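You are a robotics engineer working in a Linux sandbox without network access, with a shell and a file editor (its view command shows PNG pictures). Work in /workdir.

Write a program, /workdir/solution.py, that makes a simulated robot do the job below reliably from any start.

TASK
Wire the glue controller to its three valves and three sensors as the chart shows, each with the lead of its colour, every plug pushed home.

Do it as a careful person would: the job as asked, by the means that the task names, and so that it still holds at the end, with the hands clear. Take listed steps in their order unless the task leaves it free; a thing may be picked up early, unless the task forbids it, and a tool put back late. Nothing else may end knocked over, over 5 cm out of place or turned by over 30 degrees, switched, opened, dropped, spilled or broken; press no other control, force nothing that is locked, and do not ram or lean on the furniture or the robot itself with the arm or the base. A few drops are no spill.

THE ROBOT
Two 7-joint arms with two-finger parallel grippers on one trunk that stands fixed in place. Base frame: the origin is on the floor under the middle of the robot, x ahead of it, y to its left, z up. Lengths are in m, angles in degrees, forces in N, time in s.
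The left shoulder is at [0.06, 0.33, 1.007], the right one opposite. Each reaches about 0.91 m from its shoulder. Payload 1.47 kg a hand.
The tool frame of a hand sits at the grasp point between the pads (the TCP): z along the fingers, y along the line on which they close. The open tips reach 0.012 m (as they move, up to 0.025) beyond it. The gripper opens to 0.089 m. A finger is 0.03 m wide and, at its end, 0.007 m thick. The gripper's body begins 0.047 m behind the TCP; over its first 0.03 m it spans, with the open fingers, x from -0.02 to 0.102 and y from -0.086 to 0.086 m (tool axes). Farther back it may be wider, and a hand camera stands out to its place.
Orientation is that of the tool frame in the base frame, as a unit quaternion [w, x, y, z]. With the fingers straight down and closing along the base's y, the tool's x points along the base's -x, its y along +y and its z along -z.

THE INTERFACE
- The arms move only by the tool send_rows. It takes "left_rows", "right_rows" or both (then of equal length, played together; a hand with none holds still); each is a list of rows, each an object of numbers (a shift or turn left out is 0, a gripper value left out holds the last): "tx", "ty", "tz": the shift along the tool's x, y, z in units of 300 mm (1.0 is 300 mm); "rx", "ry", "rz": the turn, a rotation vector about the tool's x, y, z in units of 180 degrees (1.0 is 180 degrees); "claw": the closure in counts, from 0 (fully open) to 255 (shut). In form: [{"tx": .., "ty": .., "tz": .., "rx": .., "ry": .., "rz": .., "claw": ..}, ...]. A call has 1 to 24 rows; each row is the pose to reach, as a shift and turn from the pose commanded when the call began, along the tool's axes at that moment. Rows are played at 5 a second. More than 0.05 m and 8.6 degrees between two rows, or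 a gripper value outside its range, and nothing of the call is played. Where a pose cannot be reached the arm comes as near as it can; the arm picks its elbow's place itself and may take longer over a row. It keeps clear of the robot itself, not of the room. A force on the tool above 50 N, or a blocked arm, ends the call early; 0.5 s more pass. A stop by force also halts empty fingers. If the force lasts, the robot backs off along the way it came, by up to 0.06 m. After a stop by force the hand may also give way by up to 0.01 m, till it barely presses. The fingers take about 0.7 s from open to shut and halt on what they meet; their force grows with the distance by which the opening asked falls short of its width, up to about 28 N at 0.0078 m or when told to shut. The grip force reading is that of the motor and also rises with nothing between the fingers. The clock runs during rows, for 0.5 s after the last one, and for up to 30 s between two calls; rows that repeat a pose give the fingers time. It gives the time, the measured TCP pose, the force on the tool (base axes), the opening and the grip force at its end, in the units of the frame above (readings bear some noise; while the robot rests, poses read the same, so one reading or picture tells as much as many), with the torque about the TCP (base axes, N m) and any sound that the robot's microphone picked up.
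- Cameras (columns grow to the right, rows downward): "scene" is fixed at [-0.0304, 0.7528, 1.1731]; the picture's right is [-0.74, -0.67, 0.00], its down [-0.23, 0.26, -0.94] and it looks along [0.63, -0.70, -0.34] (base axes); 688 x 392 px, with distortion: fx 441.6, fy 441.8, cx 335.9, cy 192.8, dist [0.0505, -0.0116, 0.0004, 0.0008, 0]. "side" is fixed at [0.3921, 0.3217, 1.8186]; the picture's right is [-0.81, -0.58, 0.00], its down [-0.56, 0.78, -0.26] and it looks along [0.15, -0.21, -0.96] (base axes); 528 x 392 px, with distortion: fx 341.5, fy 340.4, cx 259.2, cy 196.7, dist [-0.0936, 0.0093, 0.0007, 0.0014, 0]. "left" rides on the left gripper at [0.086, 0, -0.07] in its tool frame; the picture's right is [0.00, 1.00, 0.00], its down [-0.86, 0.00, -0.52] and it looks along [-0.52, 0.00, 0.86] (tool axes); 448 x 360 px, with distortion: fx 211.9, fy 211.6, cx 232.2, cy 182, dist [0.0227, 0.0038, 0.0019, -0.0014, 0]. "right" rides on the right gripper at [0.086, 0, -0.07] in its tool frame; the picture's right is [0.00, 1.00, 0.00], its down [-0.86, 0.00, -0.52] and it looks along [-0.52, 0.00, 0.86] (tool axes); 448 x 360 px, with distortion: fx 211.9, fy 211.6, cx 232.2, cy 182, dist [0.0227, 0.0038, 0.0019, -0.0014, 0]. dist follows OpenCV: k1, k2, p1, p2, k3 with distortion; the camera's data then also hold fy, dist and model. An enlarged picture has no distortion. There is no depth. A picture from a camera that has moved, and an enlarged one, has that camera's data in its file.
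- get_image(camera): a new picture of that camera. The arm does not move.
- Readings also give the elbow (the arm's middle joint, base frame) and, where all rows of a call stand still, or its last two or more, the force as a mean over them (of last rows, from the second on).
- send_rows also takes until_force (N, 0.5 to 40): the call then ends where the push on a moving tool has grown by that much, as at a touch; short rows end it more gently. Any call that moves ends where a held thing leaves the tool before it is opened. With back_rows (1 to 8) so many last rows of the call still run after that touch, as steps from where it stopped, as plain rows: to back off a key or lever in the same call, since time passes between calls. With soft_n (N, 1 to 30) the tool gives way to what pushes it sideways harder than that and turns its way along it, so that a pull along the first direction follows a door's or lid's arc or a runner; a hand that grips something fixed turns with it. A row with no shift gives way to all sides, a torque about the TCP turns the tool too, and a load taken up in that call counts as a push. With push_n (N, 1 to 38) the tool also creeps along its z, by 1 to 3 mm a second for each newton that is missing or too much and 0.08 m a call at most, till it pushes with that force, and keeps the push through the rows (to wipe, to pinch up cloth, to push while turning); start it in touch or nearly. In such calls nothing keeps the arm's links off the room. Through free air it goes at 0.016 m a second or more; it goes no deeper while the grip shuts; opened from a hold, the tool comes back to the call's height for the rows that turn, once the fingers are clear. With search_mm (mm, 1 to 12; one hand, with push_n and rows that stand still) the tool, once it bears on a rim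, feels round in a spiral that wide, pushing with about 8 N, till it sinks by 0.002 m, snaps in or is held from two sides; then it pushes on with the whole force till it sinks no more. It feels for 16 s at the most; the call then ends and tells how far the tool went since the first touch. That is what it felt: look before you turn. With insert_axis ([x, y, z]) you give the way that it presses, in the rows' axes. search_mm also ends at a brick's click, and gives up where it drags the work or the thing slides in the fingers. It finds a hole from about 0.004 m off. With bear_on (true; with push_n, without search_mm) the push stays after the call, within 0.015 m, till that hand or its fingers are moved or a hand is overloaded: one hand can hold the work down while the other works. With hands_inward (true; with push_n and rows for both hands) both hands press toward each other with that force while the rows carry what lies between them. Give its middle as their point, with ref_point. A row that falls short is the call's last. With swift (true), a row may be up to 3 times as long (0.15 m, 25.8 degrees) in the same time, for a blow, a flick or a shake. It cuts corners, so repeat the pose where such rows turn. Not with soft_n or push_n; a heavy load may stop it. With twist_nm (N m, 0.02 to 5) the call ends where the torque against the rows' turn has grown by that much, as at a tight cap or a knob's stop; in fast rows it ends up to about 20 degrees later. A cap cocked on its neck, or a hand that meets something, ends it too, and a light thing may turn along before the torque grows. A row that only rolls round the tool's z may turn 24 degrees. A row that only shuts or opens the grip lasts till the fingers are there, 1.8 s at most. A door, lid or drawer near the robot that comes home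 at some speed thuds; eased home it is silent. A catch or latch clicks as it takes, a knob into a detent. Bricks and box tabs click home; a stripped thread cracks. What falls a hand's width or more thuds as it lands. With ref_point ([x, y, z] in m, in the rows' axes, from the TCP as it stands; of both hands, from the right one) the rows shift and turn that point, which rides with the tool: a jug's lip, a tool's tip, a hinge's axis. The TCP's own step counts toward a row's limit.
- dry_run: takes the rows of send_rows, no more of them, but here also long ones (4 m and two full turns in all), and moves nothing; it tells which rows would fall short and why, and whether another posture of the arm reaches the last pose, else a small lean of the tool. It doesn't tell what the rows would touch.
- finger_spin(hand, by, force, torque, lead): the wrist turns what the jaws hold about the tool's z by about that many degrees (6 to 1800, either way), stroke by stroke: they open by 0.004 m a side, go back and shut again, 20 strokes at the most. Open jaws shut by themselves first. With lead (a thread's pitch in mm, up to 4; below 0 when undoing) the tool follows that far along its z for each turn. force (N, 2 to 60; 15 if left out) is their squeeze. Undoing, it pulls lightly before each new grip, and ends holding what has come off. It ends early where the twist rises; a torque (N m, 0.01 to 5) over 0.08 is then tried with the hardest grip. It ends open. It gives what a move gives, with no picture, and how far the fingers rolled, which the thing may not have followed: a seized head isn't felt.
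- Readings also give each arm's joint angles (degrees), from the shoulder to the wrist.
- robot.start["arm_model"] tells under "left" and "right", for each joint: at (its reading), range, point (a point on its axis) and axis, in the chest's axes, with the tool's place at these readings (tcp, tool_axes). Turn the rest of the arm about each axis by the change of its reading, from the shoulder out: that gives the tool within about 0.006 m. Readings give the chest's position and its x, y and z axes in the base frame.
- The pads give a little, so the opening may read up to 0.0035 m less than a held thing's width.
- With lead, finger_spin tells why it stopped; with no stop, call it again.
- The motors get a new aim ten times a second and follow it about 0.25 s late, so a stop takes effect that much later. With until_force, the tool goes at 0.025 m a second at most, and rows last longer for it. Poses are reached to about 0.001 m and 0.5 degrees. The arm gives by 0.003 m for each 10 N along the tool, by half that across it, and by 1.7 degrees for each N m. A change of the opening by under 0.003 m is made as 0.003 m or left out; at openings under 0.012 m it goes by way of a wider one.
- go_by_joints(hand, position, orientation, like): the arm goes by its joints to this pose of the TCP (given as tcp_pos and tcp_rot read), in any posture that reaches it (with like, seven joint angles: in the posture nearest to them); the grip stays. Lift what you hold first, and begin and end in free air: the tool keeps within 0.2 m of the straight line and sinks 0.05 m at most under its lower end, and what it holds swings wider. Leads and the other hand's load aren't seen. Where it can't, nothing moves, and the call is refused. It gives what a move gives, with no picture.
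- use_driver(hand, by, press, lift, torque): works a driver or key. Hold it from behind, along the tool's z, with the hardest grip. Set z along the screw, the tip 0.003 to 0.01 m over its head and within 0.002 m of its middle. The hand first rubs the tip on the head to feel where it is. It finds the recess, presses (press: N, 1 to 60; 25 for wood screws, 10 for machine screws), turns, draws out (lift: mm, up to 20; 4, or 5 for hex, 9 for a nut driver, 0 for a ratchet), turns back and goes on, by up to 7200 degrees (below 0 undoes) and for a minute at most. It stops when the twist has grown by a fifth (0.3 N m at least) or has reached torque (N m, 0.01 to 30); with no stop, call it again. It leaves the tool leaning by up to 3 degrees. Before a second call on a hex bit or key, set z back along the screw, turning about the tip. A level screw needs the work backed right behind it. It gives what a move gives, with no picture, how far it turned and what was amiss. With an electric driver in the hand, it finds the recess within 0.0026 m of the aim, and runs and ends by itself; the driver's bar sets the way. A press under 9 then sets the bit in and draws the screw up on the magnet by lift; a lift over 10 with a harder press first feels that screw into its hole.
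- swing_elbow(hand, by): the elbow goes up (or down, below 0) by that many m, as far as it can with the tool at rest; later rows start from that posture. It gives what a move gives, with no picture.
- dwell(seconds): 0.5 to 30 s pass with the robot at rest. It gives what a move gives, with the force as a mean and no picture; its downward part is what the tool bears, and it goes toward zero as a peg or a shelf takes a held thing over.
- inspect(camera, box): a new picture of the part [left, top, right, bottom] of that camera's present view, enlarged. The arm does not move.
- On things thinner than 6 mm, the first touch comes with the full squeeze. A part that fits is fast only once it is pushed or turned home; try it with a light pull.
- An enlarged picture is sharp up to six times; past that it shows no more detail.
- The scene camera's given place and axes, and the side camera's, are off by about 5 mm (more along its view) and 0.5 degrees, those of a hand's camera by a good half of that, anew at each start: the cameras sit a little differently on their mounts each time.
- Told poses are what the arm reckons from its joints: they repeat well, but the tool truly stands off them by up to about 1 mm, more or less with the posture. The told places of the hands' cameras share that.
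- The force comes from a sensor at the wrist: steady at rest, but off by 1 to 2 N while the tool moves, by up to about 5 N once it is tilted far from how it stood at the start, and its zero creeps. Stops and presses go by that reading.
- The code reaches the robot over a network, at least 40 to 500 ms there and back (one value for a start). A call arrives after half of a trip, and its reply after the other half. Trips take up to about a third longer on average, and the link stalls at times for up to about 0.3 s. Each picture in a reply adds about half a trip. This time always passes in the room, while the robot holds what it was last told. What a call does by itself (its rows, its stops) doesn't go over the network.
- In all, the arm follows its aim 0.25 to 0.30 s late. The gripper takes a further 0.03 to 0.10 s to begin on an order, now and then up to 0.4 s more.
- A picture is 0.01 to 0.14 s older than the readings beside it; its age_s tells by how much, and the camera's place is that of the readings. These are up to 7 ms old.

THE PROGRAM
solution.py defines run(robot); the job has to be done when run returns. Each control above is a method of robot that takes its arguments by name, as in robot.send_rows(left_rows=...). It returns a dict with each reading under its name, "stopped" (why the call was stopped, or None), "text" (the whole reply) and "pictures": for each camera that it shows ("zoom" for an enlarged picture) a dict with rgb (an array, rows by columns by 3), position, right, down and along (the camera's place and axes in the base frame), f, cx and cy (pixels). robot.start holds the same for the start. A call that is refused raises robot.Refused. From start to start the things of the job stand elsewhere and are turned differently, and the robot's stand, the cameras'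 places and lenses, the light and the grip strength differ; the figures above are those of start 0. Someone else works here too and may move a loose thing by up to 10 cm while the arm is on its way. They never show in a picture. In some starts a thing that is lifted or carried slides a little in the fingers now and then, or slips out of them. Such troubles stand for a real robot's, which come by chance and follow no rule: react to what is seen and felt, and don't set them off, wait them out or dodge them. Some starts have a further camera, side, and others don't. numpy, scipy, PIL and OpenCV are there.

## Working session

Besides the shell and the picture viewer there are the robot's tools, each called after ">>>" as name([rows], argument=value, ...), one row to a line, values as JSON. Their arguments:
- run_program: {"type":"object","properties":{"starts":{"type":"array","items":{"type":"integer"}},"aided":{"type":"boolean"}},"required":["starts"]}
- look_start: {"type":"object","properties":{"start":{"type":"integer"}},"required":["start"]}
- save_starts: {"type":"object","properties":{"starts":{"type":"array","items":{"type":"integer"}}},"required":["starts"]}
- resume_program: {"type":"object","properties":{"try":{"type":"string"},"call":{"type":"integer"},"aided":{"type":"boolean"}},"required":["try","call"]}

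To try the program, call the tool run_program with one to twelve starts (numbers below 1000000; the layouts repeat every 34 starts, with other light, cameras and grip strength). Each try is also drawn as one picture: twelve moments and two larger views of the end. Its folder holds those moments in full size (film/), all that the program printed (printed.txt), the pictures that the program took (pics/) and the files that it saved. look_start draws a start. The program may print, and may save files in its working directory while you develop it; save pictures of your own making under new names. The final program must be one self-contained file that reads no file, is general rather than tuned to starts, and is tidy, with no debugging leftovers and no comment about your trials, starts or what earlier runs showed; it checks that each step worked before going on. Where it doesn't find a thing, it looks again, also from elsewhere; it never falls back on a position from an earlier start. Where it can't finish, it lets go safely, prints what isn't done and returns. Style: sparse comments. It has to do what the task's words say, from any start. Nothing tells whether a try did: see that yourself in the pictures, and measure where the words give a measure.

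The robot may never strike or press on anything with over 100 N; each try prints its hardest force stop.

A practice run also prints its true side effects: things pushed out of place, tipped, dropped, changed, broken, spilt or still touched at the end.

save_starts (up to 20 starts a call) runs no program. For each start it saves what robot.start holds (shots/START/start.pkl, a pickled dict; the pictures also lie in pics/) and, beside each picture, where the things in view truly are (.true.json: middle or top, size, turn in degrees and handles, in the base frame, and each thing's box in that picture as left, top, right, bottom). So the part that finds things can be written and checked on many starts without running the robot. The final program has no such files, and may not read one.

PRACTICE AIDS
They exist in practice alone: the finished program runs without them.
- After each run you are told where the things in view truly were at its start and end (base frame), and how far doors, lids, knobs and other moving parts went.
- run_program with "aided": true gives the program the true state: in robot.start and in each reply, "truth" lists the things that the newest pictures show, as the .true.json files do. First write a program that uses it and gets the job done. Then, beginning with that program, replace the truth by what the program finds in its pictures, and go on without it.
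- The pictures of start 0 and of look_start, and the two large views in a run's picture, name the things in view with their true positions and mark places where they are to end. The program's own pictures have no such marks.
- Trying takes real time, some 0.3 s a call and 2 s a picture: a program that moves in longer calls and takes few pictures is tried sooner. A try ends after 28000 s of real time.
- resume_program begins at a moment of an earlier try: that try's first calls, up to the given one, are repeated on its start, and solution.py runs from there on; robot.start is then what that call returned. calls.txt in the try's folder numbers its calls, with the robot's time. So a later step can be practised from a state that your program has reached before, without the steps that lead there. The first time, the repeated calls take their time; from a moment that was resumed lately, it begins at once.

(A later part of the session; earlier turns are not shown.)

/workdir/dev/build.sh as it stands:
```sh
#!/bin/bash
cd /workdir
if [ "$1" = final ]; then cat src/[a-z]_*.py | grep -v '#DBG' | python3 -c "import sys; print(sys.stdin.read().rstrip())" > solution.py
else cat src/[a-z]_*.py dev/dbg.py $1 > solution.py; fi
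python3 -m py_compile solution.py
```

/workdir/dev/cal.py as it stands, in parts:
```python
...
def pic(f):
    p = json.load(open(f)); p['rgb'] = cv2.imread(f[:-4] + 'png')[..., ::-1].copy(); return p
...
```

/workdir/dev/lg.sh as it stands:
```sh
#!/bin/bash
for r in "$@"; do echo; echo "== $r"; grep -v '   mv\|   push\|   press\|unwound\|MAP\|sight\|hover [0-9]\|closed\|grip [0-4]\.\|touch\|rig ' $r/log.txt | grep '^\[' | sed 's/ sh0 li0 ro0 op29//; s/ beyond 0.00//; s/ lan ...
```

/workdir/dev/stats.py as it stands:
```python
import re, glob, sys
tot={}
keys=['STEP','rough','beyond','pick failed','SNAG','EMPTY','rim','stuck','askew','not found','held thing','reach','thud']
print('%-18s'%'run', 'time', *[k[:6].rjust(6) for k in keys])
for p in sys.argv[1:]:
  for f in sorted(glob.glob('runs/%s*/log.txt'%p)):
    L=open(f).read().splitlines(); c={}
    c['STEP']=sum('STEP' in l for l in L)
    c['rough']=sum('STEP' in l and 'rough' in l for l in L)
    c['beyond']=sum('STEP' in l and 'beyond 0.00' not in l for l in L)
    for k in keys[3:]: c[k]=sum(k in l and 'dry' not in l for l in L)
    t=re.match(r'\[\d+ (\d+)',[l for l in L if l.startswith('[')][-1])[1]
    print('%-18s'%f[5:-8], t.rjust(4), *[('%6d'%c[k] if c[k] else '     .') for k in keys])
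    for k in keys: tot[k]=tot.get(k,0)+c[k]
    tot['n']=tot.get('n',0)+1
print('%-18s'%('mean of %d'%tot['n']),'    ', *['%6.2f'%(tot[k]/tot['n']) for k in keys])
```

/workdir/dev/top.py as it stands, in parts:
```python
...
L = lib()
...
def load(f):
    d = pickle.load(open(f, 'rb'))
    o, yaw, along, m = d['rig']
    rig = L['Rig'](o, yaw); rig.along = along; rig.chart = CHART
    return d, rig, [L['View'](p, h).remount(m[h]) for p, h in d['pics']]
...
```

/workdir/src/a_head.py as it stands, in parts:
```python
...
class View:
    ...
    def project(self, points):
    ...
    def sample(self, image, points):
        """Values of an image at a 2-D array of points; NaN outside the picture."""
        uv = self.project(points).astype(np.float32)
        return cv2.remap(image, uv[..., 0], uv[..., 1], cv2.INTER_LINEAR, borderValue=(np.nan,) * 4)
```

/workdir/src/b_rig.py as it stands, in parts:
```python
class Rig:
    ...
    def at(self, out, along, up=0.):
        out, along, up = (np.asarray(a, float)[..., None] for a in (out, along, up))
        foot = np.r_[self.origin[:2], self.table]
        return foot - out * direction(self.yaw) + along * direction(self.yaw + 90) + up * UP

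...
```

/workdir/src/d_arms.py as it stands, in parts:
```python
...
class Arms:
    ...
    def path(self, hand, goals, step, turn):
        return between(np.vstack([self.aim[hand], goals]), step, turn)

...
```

>>> run_program(starts=[59,61,62,63,64,65,66,67,71,73,75,78], aided=true)

```text
start 59: the program ran to its end; ended at 1007 s after 576 calls; force stops 0; side effects: none; picture: runs/031_start59/film.png
truly, at the start (base frame, m): red lead middle [0.458, -0.369, 0.743]; red plug middle [0.449, -0.243, 0.748], turned -96.0 degrees; red plug middle [0.498, -0.249, 0.748], turned -92.0 degrees; yellow lead middle [0.365, 0.384, 0.744]; yellow plug middle [0.333, 0.264, 0.748], turned -120.0 degrees; yellow plug middle [0.37, 0.258, 0.748], turned -96.0 degrees; blue lead middle [0.501, -0.023, 0.743]; blue plug middle [0.504, 0.104, 0.748], turned -102.0 degrees; blue plug middle [0.553, 0.093, 0.748], turned -99.0 degrees; white lead middle [0.398, -0.261, 0.743]; white plug middle [0.386, -0.135, 0.748], turned -90.0 degrees; white plug middle [0.436, -0.14, 0.748], turned -95.0 degrees; green lead middle [0.446, 0.306, 0.743]; green plug middle [0.486, 0.187, 0.748], turned -50.0 degrees; green plug middle [0.531, 0.21, 0.748], turned -50.0 degrees; black lead middle [0.334, 0.096, 0.743]
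truly, at the end (base frame, m): red lead middle [0.485, 0.256, 0.772]; red plug middle [0.565, 0.125, 0.792], turned -135.0 degrees; red plug middle [0.565, 0.39, 0.792], turned -144.0 degrees; yellow lead middle [0.475, 0.2, 0.781]; yellow plug middle [0.565, 0.31, 0.792], turned -90.0 degrees; yellow plug middle [0.565, 0.083, 0.792], turned -41.0 degrees; blue lead middle [0.47, 0.135, 0.768]; blue plug middle [0.565, 0.041, 0.793], turned -164.0 degrees; blue plug middle [0.565, 0.23, 0.792], turned -125.0 degrees; white lead middle [0.448, -0.116, 0.766]; white plug middle [0.565, -0.043, 0.792], turned -97.0 degrees; white plug middle [0.565, -0.19, 0.792], turned 174.0 degrees; green lead middle [0.479, -0.137, 0.773]; green plug middle [0.565, -0.001, 0.792], turned 28.0 degrees; green plug middle [0.565, -0.27, 0.791], turned -156.0 degrees; black lead middle [0.471, -0.22, 0.778]
All twelve plugs are home.

start 61: the program ran to its end; ended at 1061 s after 591 calls; force stops 0; side effects: none; picture: runs/031_start61/film.png
truly, at the start (base frame, m): red lead middle [0.582, -0.385, 0.743]; red plug middle [0.539, -0.265, 0.748], turned -80.0 degrees; red plug middle [0.588, -0.258, 0.748], turned -76.0 degrees; yellow lead middle [0.449, 0.344, 0.743]; yellow plug middle [0.404, 0.227, 0.748], turned -105.0 degrees; yellow plug middle [0.453, 0.218, 0.748], turned -103.0 degrees; blue lead middle [0.471, -0.121, 0.743]; blue plug middle [0.496, 0.006, 0.748], turned -124.0 degrees; blue plug middle [0.539, -0.019, 0.748], turned -118.0 degrees; white lead middle [0.455, -0.37, 0.743]; white plug middle [0.398, -0.257, 0.748], turned -69.0 degrees; white plug middle [0.447, -0.244, 0.748], turned -74.0 degrees; green lead middle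 [0.504, 0.208, 0.743]; green plug middle [0.495, 0.08, 0.748], turned -72.0 degrees; green plug middle [0.543, 0.091, 0.748], turned -77.0 degrees; black lead middle [0.4, 0.007, 0.743]
truly, at the end (base frame, m): red lead middle [0.514, 0.195, 0.778]; red plug middle [0.615, 0.34, 0.793], turned -89.0 degrees; red plug middle [0.615, 0.075, 0.792], turned -91.0 degrees; yellow lead middle [0.521, 0.155, 0.774]; yellow plug middle [0.615, 0.26, 0.792], turned -90.0 degrees; yellow plug middle [0.615, 0.033, 0.792], turned 20.0 degrees; blue lead middle [0.519, 0.087, 0.77]; blue plug middle [0.615, -0.009, 0.793], turned -169.0 degrees; blue plug middle [0.615, 0.18, 0.793], turned 158.0 degrees; white lead middle [0.504, -0.172, 0.774]; white plug middle [0.615, -0.24, 0.792], turned -90.0 degrees; white plug middle [0.615, -0.093, 0.792], turned -118.0 degrees; green lead middle [0.536, -0.188, 0.773]; green plug middle [0.615, -0.052, 0.792], turned -52.0 degrees; green plug middle [0.615, -0.32, 0.791], turned -169.0 degrees; black lead middle [0.516, -0.26, 0.767]
All twelve plugs are home.

start 62: the program ran to its end; ended at 1424 s after 741 calls; force stops 0; side effects: none; picture: runs/031_start62/film.png
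truly, at the start (base frame, m): red lead middle [0.59, -0.335, 0.743]; red plug middle [0.54, -0.218, 0.748], turned -77.0 degrees; red plug middle [0.589, -0.208, 0.748], turned -73.0 degrees; yellow lead middle [0.453, 0.345, 0.743]; yellow plug middle [0.44, 0.219, 0.748], turned -90.0 degrees; yellow plug middle [0.49, 0.225, 0.748], turned -87.0 degrees; blue lead middle [0.545, -0.028, 0.743]; blue plug middle [0.534, 0.098, 0.748], turned -96.0 degrees; blue plug middle [0.584, 0.093, 0.748], turned -93.0 degrees; white lead middle [0.499, -0.332, 0.743]; white plug middle [0.441, -0.219, 0.748], turned -69.0 degrees; white plug middle [0.489, -0.205, 0.748], turned -74.0 degrees; green lead middle [0.621, 0.295, 0.743]; green plug middle [0.551, 0.19, 0.748], turned -107.0 degrees; green plug middle [0.597, 0.171, 0.748], turned -111.0 degrees; black lead middle [0.468, 0.071, 0.743]
truly, at the end (base frame, m): red lead middle [0.617, 0.218, 0.778]; red plug middle [0.665, 0.34, 0.792], turned 90.0 degrees; red plug middle [0.665, 0.075, 0.792], turned -87.0 degrees; yellow lead middle [0.567, 0.151, 0.772]; yellow plug middle [0.665, 0.26, 0.793], turned -90.0 degrees; yellow plug middle [0.665, 0.033, 0.792], turned 38.0 degrees; blue lead middle [0.572, 0.088, 0.764]; blue plug middle [0.665, -0.009, 0.792], turned -25.0 degrees; blue plug middle [0.665, 0.18, 0.791], turned -42.0 degrees; white lead middle [0.558, -0.17, 0.767]; white plug middle [0.665, -0.24, 0.792], turned -63.0 degrees; white plug middle [0.665, -0.093, 0.792], turned -131.0 degrees; green lead middle [0.587, -0.185, 0.773]; green plug middle [0.665, -0.051, 0.792], turned -118.0 degrees; green plug middle [0.665, -0.32, 0.792], turned -31.0 degrees; black lead middle [0.566,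 -0.256, 0.773]
The black lead slipped out of the fingers; looking for it again.
All twelve plugs are home.

start 63: the program ran to its end; ended at 1102 s after 617 calls; force stops 0; side effects: none; picture: runs/031_start63/film.png
truly, at the start (base frame, m): red lead middle [0.555, -0.438, 0.745]; red plug middle [0.499, -0.329, 0.748], turned -68.0 degrees; red plug middle [0.545, -0.31, 0.748], turned -67.0 degrees; yellow lead middle [0.36, 0.321, 0.744]; yellow plug middle [0.335, 0.197, 0.748], turned -155.0 degrees; yellow plug middle [0.385, 0.198, 0.748], turned -121.0 degrees; blue lead middle [0.458, -0.08, 0.744]; blue plug middle [0.493, 0.045, 0.748], turned -138.0 degrees; blue plug middle [0.532, 0.014, 0.748], turned -122.0 degrees; white lead middle [0.429, -0.36, 0.743]; white plug middle [0.351, -0.26, 0.748], turned -58.0 degrees; white plug middle [0.396, -0.238, 0.748], turned -62.0 degrees; green lead middle [0.437, 0.326, 0.744]; green plug middle [0.486, 0.21, 0.748], turned -19.0 degrees; green plug middle [0.528, 0.238, 0.748], turned -5.0 degrees; black lead middle [0.428, 0.057, 0.743]
truly, at the end (base frame, m): red lead middle [0.477, 0.217, 0.789]; red plug middle [0.565, 0.075, 0.792], turned 71.0 degrees; red plug middle [0.565, 0.34, 0.792], turned 90.0 degrees; yellow lead middle [0.484, 0.143, 0.782]; yellow plug middle [0.565, 0.26, 0.792], turned -70.0 degrees; yellow plug middle [0.565, 0.033, 0.792], turned 167.0 degrees; blue lead middle [0.468, 0.084, 0.774]; blue plug middle [0.565, 0.18, 0.793], turned -90.0 degrees; blue plug middle [0.565, -0.009, 0.792], turned -130.0 degrees; white lead middle [0.463, -0.165, 0.765]; white plug middle [0.565, -0.24, 0.792], turned -123.0 degrees; white plug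 middle [0.565, -0.093, 0.792], turned -156.0 degrees; green lead middle [0.488, -0.185, 0.777]; green plug middle [0.565, -0.32, 0.793], turned -90.0 degrees; green plug middle [0.565, -0.051, 0.793], turned 43.0 degrees; black lead middle [0.472, -0.27, 0.771]
All twelve plugs are home.

start 64: the program ran to its end; ended at 967 s after 591 calls; force stops 0; side effects: none; picture: runs/031_start64/film.png
truly, at the start (base frame, m): red lead middle [0.628, -0.313, 0.743]; red plug middle [0.598, -0.19, 0.748], turned -86.0 degrees; red plug middle [0.648, -0.188, 0.748], turned -82.0 degrees; yellow lead middle [0.46, 0.226, 0.743]; yellow plug middle [0.429, 0.104, 0.748], turned -98.0 degrees; yellow plug middle [0.478, 0.101, 0.748], turned -97.0 degrees; blue lead middle [0.536, -0.084, 0.743]; blue plug middle [0.544, 0.046, 0.748], turned -151.0 degrees; blue plug middle [0.585, 0.016, 0.748], turned -118.0 degrees; white lead middle [0.473, -0.373, 0.743]; white plug middle [0.448, -0.249, 0.748], turned -84.0 degrees; white plug middle [0.498, -0.248, 0.748], turned -89.0 degrees; green lead middle [0.584, 0.278, 0.743]; green plug middle [0.573, 0.152, 0.748], turned -78.0 degrees; green plug middle [0.623, 0.157, 0.748], turned -82.0 degrees; black lead middle [0.419, 0.016, 0.742]
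truly, at the end (base frame, m): red lead middle [0.57, 0.26, 0.775]; red plug middle [0.665, 0.125, 0.792], turned -115.0 degrees; red plug middle [0.665, 0.39, 0.792], turned 90.0 degrees; yellow lead middle [0.598, 0.2, 0.783]; yellow plug middle [0.665, 0.31, 0.792], turned 31.0 degrees; yellow plug middle [0.665, 0.083, 0.792], turned -11.0 degrees; blue lead middle [0.558, 0.141, 0.764]; blue plug middle [0.665, 0.042, 0.793], turned -131.0 degrees; blue plug middle [0.665, 0.23, 0.792], turned 62.0 degrees; white lead middle [0.553, -0.122, 0.775]; white plug middle [0.665, -0.19, 0.793], turned -90.0 degrees; white plug middle [0.665, -0.043, 0.792], turned 165.0 degrees; green lead middle [0.582, -0.134, 0.774]; green plug middle [0.665, -0.001, 0.792], turned 40.0 degrees; green plug middle [0.665, -0.27, 0.793], turned 14.0 degrees; black lead middle [0.587, -0.217, 0.779]
All twelve plugs are home.

start 65: the program ran to its end; ended at 1056 s after 594 calls; force stops 0; side effects: none; picture: runs/031_start65/film.png
truly, at the start (base frame, m): red lead middle [0.685, -0.468, 0.743]; red plug middle [0.637, -0.351, 0.748], turned 101.0 degrees; red plug middle [0.687, -0.34, 0.748], turned -76.0 degrees; yellow lead middle [0.523, 0.241, 0.744]; yellow plug middle [0.51, 0.113, 0.748], turned 151.0 degrees; yellow plug middle [0.531, 0.124, 0.748], turned -96.0 degrees; blue lead middle [0.647, -0.242, 0.743]; blue plug middle [0.653, -0.117, 0.748], turned -105.0 degrees; blue plug middle [0.702, -0.127, 0.748], turned -105.0 degrees; white lead middle [0.557, -0.426, 0.743]; white plug middle [0.537, -0.301, 0.748], turned -86.0 degrees; white plug middle [0.587, -0.303, 0.748], turned -92.0 degrees; green lead middle [0.593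, 0.195, 0.743]; green plug middle [0.646, 0.079, 0.748], turned -54.0 degrees; green plug middle [0.684, 0.11, 0.748], turned -49.0 degrees; black lead middle [0.513, -0.037, 0.743]
truly, at the end (base frame, m): red lead middle [0.626, 0.107, 0.774]; red plug middle [0.715, -0.025, 0.792], turned -143.0 degrees; red plug middle [0.715, 0.24, 0.792], turned -84.0 degrees; yellow lead middle [0.617, 0.048, 0.775]; yellow plug middle [0.715, 0.16, 0.792], turned 6.0 degrees; yellow plug middle [0.715, -0.067, 0.793], turned -7.0 degrees; blue lead middle [0.62, -0.015, 0.77]; blue plug middle [0.715, -0.109, 0.793], turned 140.0 degrees; blue plug middle [0.715, 0.08, 0.793], turned -134.0 degrees; white lead middle [0.611, -0.265, 0.764]; white plug middle [0.715, -0.34, 0.792], turned -52.0 degrees; white plug middle [0.715, -0.193, 0.792], turned -175.0 degrees; green lead middle [0.652, -0.286, 0.778]; green plug middle [0.715, -0.42, 0.793], turned -176.0 degrees; green plug middle [0.715, -0.151, 0.792], turned 87.0 degrees; black lead middle [0.616, -0.367, 0.767]
All twelve plugs are home.

start 66: the program ran to its end; ended at 1011 s after 573 calls; force stops 0; side effects: none; picture: runs/031_start66/film.png
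truly, at the start (base frame, m): red lead middle [0.575, -0.394, 0.743]; red plug middle [0.516, -0.282, 0.748], turned -97.0 degrees; red plug middle [0.564, -0.268, 0.748], turned -68.0 degrees; yellow lead middle [0.417, 0.265, 0.743]; yellow plug middle [0.409, 0.139, 0.748], turned 99.0 degrees; yellow plug middle [0.459, 0.146, 0.748], turned 80.0 degrees; blue lead middle [0.513, -0.251, 0.743]; blue plug middle [0.512, -0.125, 0.748], turned -100.0 degrees; blue plug middle [0.561, -0.134, 0.748], turned -97.0 degrees; white lead middle [0.408, -0.464, 0.743]; white plug middle [0.402, -0.338, 0.748], turned -92.0 degrees; white plug middle [0.451, -0.345, 0.748], turned -98.0 degrees; green lead middle [0.595, 0.249, 0.743]; green plug middle [0.536, 0.139, 0.748], turned -108.0 degrees; green plug middle [0.583, 0.121, 0.748], turned -111.0 degrees; black lead middle [0.443, 0.057, 0.745]
truly, at the end (base frame, m): red lead middle [0.535, 0.156, 0.773]; red plug middle [0.615, 0.025, 0.792], turned 145.0 degrees; red plug middle [0.615, 0.29, 0.792], turned 148.0 degrees; yellow lead middle [0.511, 0.102, 0.774]; yellow plug middle [0.615, 0.21, 0.792], turned -179.0 degrees; yellow plug middle [0.615, -0.017, 0.792], turned -38.0 degrees; blue lead middle [0.509, 0.04, 0.774]; blue plug middle [0.615, -0.059, 0.793], turned 143.0 degrees; blue plug middle [0.615, 0.13, 0.792], turned 90.0 degrees; white lead middle [0.511, -0.214, 0.766]; white plug middle [0.615, -0.29, 0.792], turned -112.0 degrees; white plug middle [0.615, -0.143, 0.792], turned -174.0 degrees; green lead middle [0.528, -0.235, 0.773]; green plug middle [0.615, -0.101, 0.792], turned -29.0 degrees; green plug middle [0.615, -0.37, 0.792], turned -78.0 degrees; black lead middle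 [0.542, -0.339, 0.775]
All twelve plugs are home.

start 67: the program ran to its end; ended at 1143 s after 682 calls; force stops 0; side effects: none; picture: runs/031_start67/film.png
truly, at the start (base frame, m): red lead middle [0.601, -0.437, 0.743]; red plug middle [0.55, -0.326, 0.748], turned -67.0 degrees; red plug middle [0.596, -0.308, 0.748], turned -59.0 degrees; yellow lead middle [0.397, 0.225, 0.743]; yellow plug middle [0.382, 0.1, 0.748], turned -91.0 degrees; yellow plug middle [0.432, 0.104, 0.748], turned -89.0 degrees; blue lead middle [0.492, -0.258, 0.743]; blue plug middle [0.502, -0.131, 0.748], turned -102.0 degrees; blue plug middle [0.55, -0.145, 0.748], turned -102.0 degrees; white lead middle [0.403, -0.374, 0.744]; white plug middle [0.434, -0.251, 0.748], turned -94.0 degrees; white plug middle [0.479, -0.274, 0.748], turned -103.0 degrees; green lead middle [0.496, 0.262, 0.743]; green plug middle [0.472, 0.138, 0.748], turned -84.0 degrees; green plug middle [0.522, 0.138, 0.748], turned -88.0 degrees; black lead middle [0.453, -0.041, 0.743]
truly, at the end (base frame, m): red lead middle [0.51, 0.156, 0.779]; red plug middle [0.615, 0.29, 0.792], turned -126.0 degrees; red plug middle [0.615, 0.025, 0.792], turned -57.0 degrees; yellow lead middle [0.523, 0.107, 0.774]; yellow plug middle [0.615, 0.21, 0.792], turned -90.0 degrees; yellow plug middle [0.615, -0.017, 0.792], turned -14.0 degrees; blue lead middle [0.528, 0.038, 0.767]; blue plug middle [0.615, 0.13, 0.792], turned -134.0 degrees; blue plug middle [0.615, -0.059, 0.792], turned -80.0 degrees; white lead middle [0.51, -0.216, 0.777]; white plug middle [0.615, -0.29, 0.792], turned 124.0 degrees; white plug middle [0.615, -0.143, 0.793], turned 147.0 degrees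; green lead middle [0.543, -0.237, 0.776]; green plug middle [0.615, -0.37, 0.792], turned 58.0 degrees; green plug middle [0.615, -0.101, 0.792], turned 97.0 degrees; black lead middle [0.516, -0.31, 0.775]
The red lead slipped out of the fingers; looking for it again.
All twelve plugs are home.

start 71: the program ran to its end; ended at 1099 s after 642 calls; force stops 0; side effects: none; picture: runs/031_start71/film.png
truly, at the start (base frame, m): red lead middle [0.456, -0.433, 0.744]; red plug middle [0.499, -0.313, 0.748], turned -149.0 degrees; red plug middle [0.54, -0.34, 0.748], turned -165.0 degrees; yellow lead middle [0.309, 0.298, 0.742]; yellow plug middle [0.345, 0.178, 0.748], turned -101.0 degrees; yellow plug middle [0.389, 0.201, 0.748], turned -133.0 degrees; blue lead middle [0.461, -0.22, 0.743]; blue plug middle [0.456, -0.092, 0.748], turned -106.0 degrees; blue plug middle [0.505, -0.104, 0.748], turned -104.0 degrees; white lead middle [0.398, -0.446, 0.744]; white plug middle [0.34, -0.334, 0.748], turned -6.0 degrees; white plug middle [0.388, -0.32, 0.748], turned -4.0 degrees; green lead middle [0.541, 0.229, 0.743]; green plug middle [0.468, 0.135, 0.748], turned -123.0 degrees; green plug middle [0.507, 0.104, 0.748], turned -131.0 degrees; black lead middle [0.352, -0.101, 0.743]
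truly, at the end (base frame, m): red lead middle [0.492, 0.155, 0.772]; red plug middle [0.565, 0.024, 0.792], turned 99.0 degrees; red plug middle [0.565, 0.29, 0.792], turned 80.0 degrees; yellow lead middle [0.472, 0.098, 0.774]; yellow plug middle [0.565, 0.21, 0.792], turned 52.0 degrees; yellow plug middle [0.565, -0.017, 0.792], turned 1.0 degrees; blue lead middle [0.452, 0.032, 0.768]; blue plug middle [0.565, 0.13, 0.793], turned -141.0 degrees; blue plug middle [0.565, -0.059, 0.792], turned -132.0 degrees; white lead middle [0.462, -0.221, 0.77]; white plug middle [0.565, -0.143, 0.793], turned -90.0 degrees; white plug middle [0.565, -0.29, 0.793], turned -90.0 degrees; green lead middle [0.469, -0.23, 0.785]; green plug middle [0.565, -0.37, 0.793], turned 175.0 degrees; green plug middle [0.565, -0.102, 0.793], turned 91.0 degrees; black lead middle [0.472, -0.322, 0.77]
All twelve plugs are home.

start 73: the program ran to its end; ended at 1129 s after 740 calls; force stops 0; side effects: none; picture: runs/031_start73/film.png
truly, at the start (base frame, m): red lead middle [0.548, -0.327, 0.743]; red plug middle [0.492, -0.219, 0.748], turned -64.0 degrees; red plug middle [0.537, -0.197, 0.748], turned -56.0 degrees; yellow lead middle [0.405, 0.35, 0.743]; yellow plug middle [0.361, 0.232, 0.748], turned -104.0 degrees; yellow plug middle [0.41, 0.224, 0.748], turned -102.0 degrees; blue lead middle [0.494, -0.023, 0.743]; blue plug middle [0.487, 0.103, 0.748], turned -97.0 degrees; blue plug middle [0.536, 0.096, 0.748], turned -94.0 degrees; white lead middle [0.375, -0.299, 0.743]; white plug middle [0.332, -0.18, 0.748], turned -76.0 degrees; white plug middle [0.382, -0.173, 0.748], turned -81.0 degrees; green lead middle [0.534,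 0.402, 0.743]; green plug middle [0.467, 0.294, 0.748], turned -105.0 degrees; green plug middle [0.514, 0.277, 0.748], turned -109.0 degrees; black lead middle [0.325, 0.125, 0.743]
truly, at the end (base frame, m): red lead middle [0.467, 0.258, 0.78]; red plug middle [0.565, 0.125, 0.792], turned 173.0 degrees; red plug middle [0.565, 0.39, 0.792], turned 90.0 degrees; yellow lead middle [0.465, 0.201, 0.776]; yellow plug middle [0.565, 0.31, 0.792], turned -90.0 degrees; yellow plug middle [0.565, 0.083, 0.793], turned -2.0 degrees; blue lead middle [0.452, 0.144, 0.773]; blue plug middle [0.565, 0.23, 0.792], turned -45.0 degrees; blue plug middle [0.565, 0.041, 0.792], turned 89.0 degrees; white lead middle [0.462, -0.114, 0.767]; white plug middle [0.565, -0.19, 0.793], turned 163.0 degrees; white plug middle [0.565, -0.043, 0.793], turned -149.0 degrees; green lead middle [0.49, -0.134, 0.77]; green plug middle [0.565, -0.001, 0.792], turned -92.0 degrees; green plug middle [0.565, -0.27, 0.792], turned 118.0 degrees; black lead middle [0.466, -0.214, 0.77]
The black lead slipped out of the fingers; looking for it again.
All twelve plugs are home.

start 75: the program ran to its end; ended at 1082 s after 589 calls; force stops 0; side effects: none; picture: runs/031_start75/film.png
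truly, at the start (base frame, m): red lead middle [0.61, -0.401, 0.743]; red plug middle [0.57, -0.281, 0.748], turned -81.0 degrees; red plug middle [0.619, -0.275, 0.748], turned -77.0 degrees; yellow lead middle [0.523, 0.263, 0.743]; yellow plug middle [0.455, 0.156, 0.748], turned -117.0 degrees; yellow plug middle [0.502, 0.138, 0.748], turned -115.0 degrees; blue lead middle [0.574, -0.109, 0.743]; blue plug middle [0.581, 0.017, 0.748], turned -103.0 degrees; blue plug middle [0.629, 0.005, 0.748], turned -100.0 degrees; white lead middle [0.444, -0.45, 0.743]; white plug middle [0.43, -0.325, 0.748], turned -89.0 degrees; white plug middle [0.48, -0.329, 0.748], turned -94.0 degrees; green lead middle [0.645, 0.287, 0.743]; green plug middle [0.606, 0.167, 0.748], turned -91.0 degrees; green plug middle [0.656, 0.161, 0.748], turned -95.0 degrees; black lead middle [0.421, -0.045, 0.743]
truly, at the end (base frame, m): red lead middle [0.564, 0.152, 0.768]; red plug middle [0.665, 0.29, 0.792], turned -131.0 degrees; red plug middle [0.665, 0.025, 0.792], turned -77.0 degrees; yellow lead middle [0.569, 0.103, 0.773]; yellow plug middle [0.665, 0.21, 0.792], turned -90.0 degrees; yellow plug middle [0.665, -0.017, 0.792], turned -36.0 degrees; blue lead middle [0.569, 0.036, 0.769]; blue plug middle [0.665, -0.059, 0.792], turned -134.0 degrees; blue plug middle [0.665, 0.13, 0.792], turned -99.0 degrees; white lead middle [0.563, -0.215, 0.776]; white plug middle [0.665, -0.143, 0.793], turned -167.0 degrees; white plug middle [0.665, -0.29, 0.792], turned -154.0 degrees; green lead middle [0.587, -0.234, 0.772]; green plug middle [0.665, -0.101, 0.792], turned 78.0 degrees; green plug middle [0.665, -0.37, 0.792], turned 67.0 degrees; black lead middle [0.574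, -0.323, 0.774]
All twelve plugs are home.

start 78: the program ran to its end; ended at 1180 s after 605 calls; force stops 0; side effects: none; picture: runs/031_start78/film.png
truly, at the start (base frame, m): red lead middle [0.48, -0.32, 0.743]; red plug middle [0.453, -0.196, 0.748], turned -87.0 degrees; red plug middle [0.495, -0.195, 0.748], turned -80.0 degrees; yellow lead middle [0.336, 0.399, 0.744]; yellow plug middle [0.354, 0.27, 0.748], turned -138.0 degrees; yellow plug middle [0.403, 0.296, 0.748], turned -72.0 degrees; blue lead middle [0.478, -0.078, 0.743]; blue plug middle [0.486, 0.048, 0.748], turned -102.0 degrees; blue plug middle [0.535, 0.035, 0.748], turned -103.0 degrees; white lead middle [0.398, -0.288, 0.743]; white plug middle [0.344, -0.173, 0.748], turned -70.0 degrees; white plug middle [0.389, -0.163, 0.748], turned -78.0 degrees; green lead middle [0.399, 0.315, 0.743]; green plug middle [0.436, 0.195, 0.748], turned -56.0 degrees; green plug middle [0.48, 0.219, 0.748], turned -60.0 degrees; black lead middle [0.362, 0.056, 0.743]
truly, at the end (base frame, m): red lead middle [0.487, 0.256, 0.769]; red plug middle [0.565, 0.125, 0.792], turned 171.0 degrees; red plug middle [0.565, 0.39, 0.791], turned -9.0 degrees; yellow lead middle [0.459, 0.197, 0.766]; yellow plug middle [0.565, 0.083, 0.793], turned 17.0 degrees; yellow plug middle [0.565, 0.31, 0.793], turned 27.0 degrees; blue lead middle [0.474, 0.133, 0.771]; blue plug middle [0.565, 0.23, 0.793], turned -179.0 degrees; blue plug middle [0.565, 0.041, 0.792], turned -152.0 degrees; white lead middle [0.451, -0.124, 0.772]; white plug middle [0.565, -0.19, 0.793], turned -16.0 degrees; white plug middle [0.565, -0.043, 0.792], turned 136.0 degrees; green lead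 middle [0.471, -0.137, 0.765]; green plug middle [0.565, -0.001, 0.792], turned 55.0 degrees; green plug middle [0.565, -0.27, 0.792], turned 127.0 degrees; black lead middle [0.484, -0.218, 0.772]
All twelve plugs are home.
```

```bash
cd /workdir; python3 dev/stats.py 031 | tail -1; python3 - <<'E'
import sys,glob,os,pickle; sys.path.insert(0,'dev')
from top import load, L
from cal import pic
import numpy as np, cv2
rows={}
for run in sorted(glob.glob('runs/0[23][0-9]_start*'), reverse=True):
    if not os.path.isdir(run): continue
    s=int(run.split('start')[1]); F=sorted(glob.glob(run+'/*_map.pkl'))
    if s%34 in rows or len(F)<2 or not os.path.exists(run+'/pics/000_scene.json'): continue
    d,rig,_=load(F[1]); m=d['rig'][3]
    V=[]
    for j in sorted(glob.glob(run+'/pics/*.json'))[:22]:
        n=os.path.basename(j)
        if 'scene' in n or 'side' in n or 'true' in n: continue
        p=pic(j); h='left' if p['position'][1]>rig.origin[1] else 'right'
        V.append(L['View'](p,h))
    parts=[]
    for a in (.37,.29,.21,-.21,-.29,-.37):
        up,al=np.mgrid[.088:.062:-.0007, a+.032:a-.032:-.0007]
        g=rig.at(0,al,up)
        def q(v):
            s_=v.sample(v.gray,g)
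            if np.isnan(s_).any(): return 0
            uv=v.project(g); return min(np.linalg.norm(uv[0,0]-uv[0,-1])/64*.8, np.linalg.norm(uv[0,0]-uv[-1,0])/26)
        v=max(V,key=q); parts.append(np.nan_to_num(v.sample(v.rgb,g)))
    rows[s%34]=np.hstack(parts)
print(sorted(rows), len(rows))
R=[np.clip(rows[k]*1.2,0,255) for k in sorted(rows)]; R+= [R[0]*0]*(len(R)%2)
cv2.imwrite('/tmp/a.png', np.hstack([np.vstack(R[:len(R)//2]), np.vstack(R[len(R)//2:])])[...,::-1])
E
```

```text
mean of 12               16.58   2.25   1.00   0.25   0.33   0.00   0.17   0.08   0.00   0.00   0.25   0.00   0.17
[0, 1, 2, 3, 4, 5, 6, 7, 8, 9, 10, 11, 12, 13, 14, 15, 16, 17, 18, 19, 20, 21, 22, 23, 24, 25, 26, 27, 28, 29, 30, 31, 32, 33] 34[ WARN:0@7.594] global loadsave.cpp:1063 imwrite_ Unsupported depth image for selected encoder is fallbacked to CV_8U.
```

View /tmp/a.png

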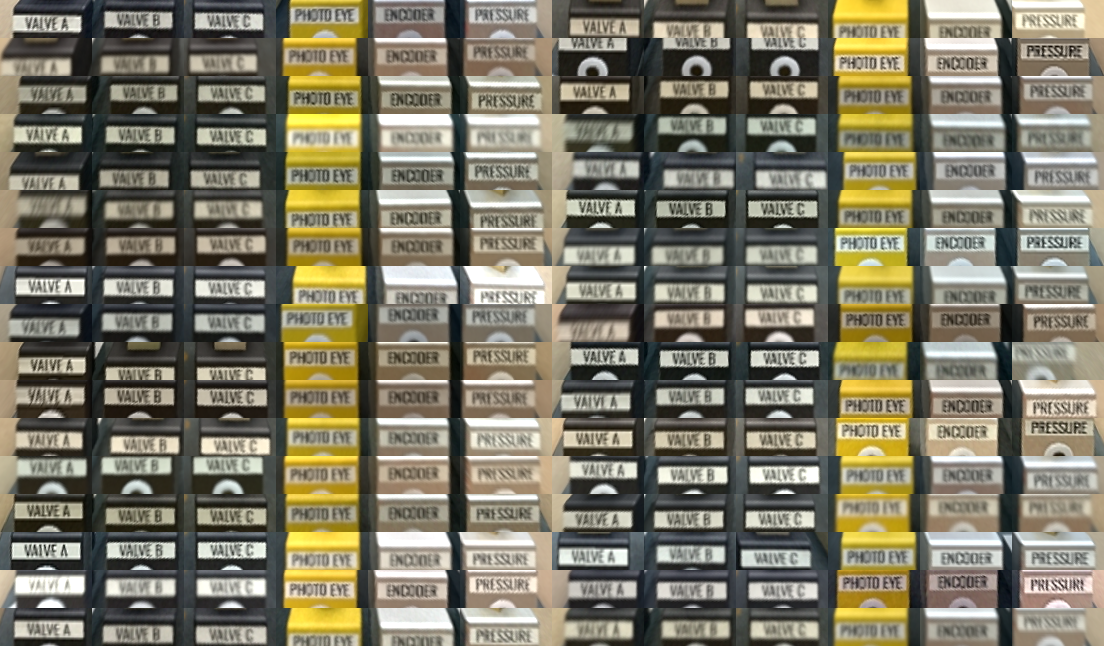

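```bash
cd /workdir; python3 dev/stats.py 031; dev/lg.sh runs/031_start62 runs/031_start73 | cut -c1-150; python3 - <<'E'
import sys,glob,os,pickle; sys.path.insert(0,'dev')
from top import load, L
from cal import pic
import numpy as np, cv2
R=[]
for run in sorted(glob.glob('runs/03[01]_start*'))[:24:2]:
    F=sorted(glob.glob(run+'/*_map.pkl')); d,rig,_=load(F[1])
    V=[L['View'](pic(j),'left') for j in sorted(glob.glob(run+'/pics/*.json'))[:22] if not any(k in os.path.basename(j) for k in ('scene','side','true'))]
    up,al=np.mgrid[.1:.04:-.0007, .135:-.135:-.0007]; g=rig.at(0,al,up)
    def q(v):
        if np.isnan(v.sample(v.gray,g)).mean()>.1: return 0
        uv=v.project(g); return np.linalg.norm(uv[0,190]-uv[-1,190])
    v=max(V,key=q); R.append(np.nan_to_num(v.sample(v.rgb,g)))
cv2.imwrite('/tmp/a.png', np.clip(np.hstack([np.vstack(R[k::3]) for k in range(3)])*1.3,0,255).astype(np.uint8)[...,::-1])
E
```

```text
run                time   STEP  rough beyond pick f   SNAG  EMPTY    rim  stuck  askew not fo held t  reach   thud
031_start59        1006     13      1      1      .      .      .      .      .      .      .      .      .      .
031_start61        1060     14      2      .      .      .      .      .      .      .      .      .      .      .
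031_start62        1423     23      7      3      1      .      .      .      1      .      .      1      .      .
031_start63        1101     15      2      .      .      1      .      .      .      .      .      .      .      .
031_start64         966     14      2      .      1      .      .      .      .      .      .      .      .      .
031_start65        1056     15      .      .      .      .      .      .      .      .      .      .      .      .
031_start66        1010     13      1      1      .      .      .      .      .      .      .      .      .      .
031_start67        1143     21      2      1      .      2      .      .      .      .      .      1      .      1
031_start71        1099     16      4      2      1      1      .      2      .      .      .      .      .      .
031_start73        1128     26      3      3      .      .      .      .      .      .      .      1      .      1
031_start75        1080     14      1      .      .      .      .      .      .      .      .      .      .      .
031_start78        1177     15      2      1      .      .      .      .      .      .      .      .      .      .
mean of 12               16.58   2.25   1.00   0.25   0.33   0.00   0.17   0.08   0.00   0.00   0.25   0.00   0.17

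== runs/031_start62

[16 21] chart {'red': ('port 1', 'valve A'), 'yellow': ('port 2', 'valve B'), 'blue': ('port 3', 'valve C'), 'green': ('port 4', '
[33 44] green left 0.9 (130 220 -111) -> port 4 landing (100 280 83) +
[67 118] green right -8.2 (100 268 65) -> encoder +
[99 194] blue left 0.8 (147 130 84) -> port 3 landing (120 240 85) +
[132 262] blue left -8.0 (122 199 81) -> valve C +
[164 312] red right 1.4 (94 -178 103) sh0 li0 ro0 op22 -> port 1 landing (140 -20 -90) +
[198 381] red left -1.0 (176 -32 -82) sh3 li0 ro0 op22 -> valve A
[202 390] grip 10.1 sh20 li0 ro0 op22 rough (177 -32 -84)
[208 393] red left 0.0 (191 60 -87) sh13 li-0.5 ro0 op16 rough beyond 0.10 -> (130 270 116)
[210 400] grip 5.3 sh13 li-0.5 ro0 op16 rough (193 55 -84)
[225 442] red left -2.9 (72 247 80) sh0 li4.4 ro-15 op22 rough -> (110 350 104)
[242 476] black left -8.4 (120 229 60) sh20 li0 ro0 op22 rough -> (150 -20 -90) landing (140 290 88)
[263 533] red left -6.7 (80 205 66) -> valve A
[269 545] pick failed [ 0.0004  0.      0.0176  0.0667  0.3815 -0.2974] True
[277 550] red left -4.7 (81 201 65) sh3 li0 ro0 op22 -> valve A
[294 589] red left -0.4 (100 357 129) sh0 li4.4 ro-15 op22 rough -> (150 -70 -120)
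[298 599] grip inf None -
[304 603] red left 1.0 (101 358 126) sh0 li7.2 ro-26 op22 rough -> (160 -90 -119)
[308 613] grip inf None -
[315 621] red left 1.1 (53 283 65) sh13 li-0.5 ro0 op16 rough beyond 0.09 -> (160 -90 -119)
[332 680] red left -3.7 (121 48 -77) sh0 li0 ro0 op22 -> valve A +
[362 743] white right 1.6 (194 -174 106) -> port 5 landing (130 -300 -87) +
[396 815] white right -8.1 (112 -273 -73) -> photo eye +
[426 865] black right 3.3 (127 144 124) sh0 li3.8 ro0 op24 -> port 6 landing (130 -330 -87)
[460 942] PUSH port 6 stuck
[467 946] yellow left 1.5 (191 257 -85) -> port 2 landing (130 320 88) +
[500 1014] yellow left -3.2 (105 232 52) sh13 li-0.5 ro0 op16 rough beyond 0.06 -> (150 320 111)
[515 1051] yellow left -7.3 (145 319 109) -> valve B +
[545 1098] black right 2.1 (117 -315 -33) -> port 6 landing (120 -410 -86) +
[578 1167] black right -8.3 (90 -408 -59) -> pressure +
== runs/031_start73

[16 18] chart {'red': ('port 1', 'valve A'), 'yellow': ('port 2', 'valve B'), 'blue': ('port 3', 'valve C'), 'green': ('port 4', '
[33 40] blue left 0.4 (95 83 84) -> valve C landing (100 -10 -80) +
[67 108] blue left -8.1 (112 -7 -71) -> port 3 +
[99 148] green left 0.7 (113 273 -111) -> port 4 landing (140 -280 -90) +
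[134 220] green right -7.8 (154 -223 -90) -> encoder +
[167 264] yellow left 1.4 (170 203 -99) -> port 2 landing (130 290 87) +
[201 326] yellow left -7.4 (70 252 55) sh0 li3.8 ro0 op24 -> valve B
[218 354] yellow left -7.6 (106 293 93) -> valve B +
[249 396] red right 1.7 (92 -240 113) sh0 li3.8 ro0 op24 -> port 1 landing (170 -110 -98)
[253 404] grip inf None -
[259 407] black right 2.6 (226 -20 -65) -> port 6 landing (130 -330 -87)
[273 430] black right -6.4 (187 17 -27) -> port 6 landing (130 -330 -87)
[277 436] grip 10.5 sh0 li3.8 ro0 op24 (189 16 -26)
[283 438] black right -6.4 (170 29 -18) -> port 6 landing (130 -330 -87)
[287 444] grip 10.5 sh0 li3.8 ro0 op24 (170 30 -20)
[295 449] black right 2.9 (256 54 -24) sh13 li-0.5 ro0 op12 rough beyond 0.08 -> (130 -290 90) landing (130 -480 -90)
[297 456] grip 8.8 sh13 li-0.5 ro0 op16 rough (254 54 -20)
[305 461] red right 3.2 (62 -337 86) sh13 li-0.5 ro0 op16 rough beyond 0.10 -> (110 -360 -90) landing (110 -290 90)
[323 508] black right -2.7 (187 17 -27) -> pressure landing (150 -60 92)
[327 514] grip 10.5 sh0 li3.8 ro0 op24 (189 16 -26)
[333 516] black right -2.3 (169 30 -23) -> pressure landing (150 -60 92)
[337 522] grip 10.5 sh0 li3.8 ro0 op24 (171 30 -21)
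[343 526] red left 1.2 (95 -360 -75) -> port 1 landing (130 350 88) +
[378 599] red left -8.1 (113 343 70) -> valve A +
[409 642] black right -5.0 (187 17 -28) -> port 6 landing (130 -330 -87)
[413 648] grip 10.5 sh0 li3.8 ro0 op24 (189 16 -26)
[419 651] black right -4.5 (170 29 -19) -> port 6 landing (130 -330 -87)
[423 656] grip 10.5 sh0 li3.8 ro0 op24 (171 30 -20)
[429 660] white right 1.7 (210 -192 98) -> port 5 landing (130 -290 -88) +
[463 723] white right -8.1 (111 -262 -76) -> photo eye +
[494 765] black right -4.0 (187 16 -28) -> port 6 landing (130 -330 -87)
[498 770] grip 10.5 sh0 li3.8 ro0 op24 (189 16 -25)
[505 778] black right -3.5 (170 29 -18) -> port 6 landing (130 -330 -87)
[509 783] grip 10.5 sh0 li3.8 ro0 op24 (170 30 -21)
[515 786] black right 6.3 (226 30 -18) sh13 li-0.5 ro0 op12 rough beyond 0.04 -> (130 -30 60) landing (130 -280 -86)
[517 791] grip 8.6 sh13 li-0.5 ro0 op12 rough (226 32 -19)
[534 837] black right 6.5 (119 -305 -63) -> port 6 landing (120 -410 -86) +
[573 912] black right -8.2 (101 -388 -51) -> pressure +
```

View /tmp/a.png

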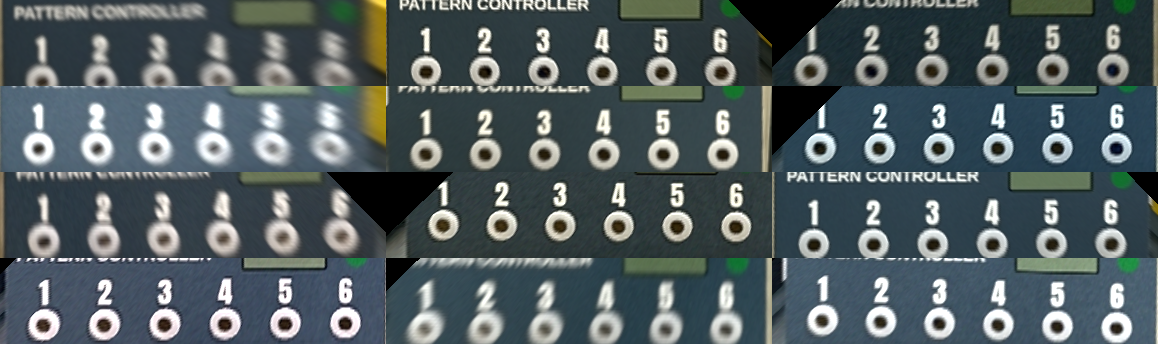

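```bash
cd /workdir; dev/build.sh final; cmp solution.py old/v9/solution_final.py && echo same
```

```text
same
```

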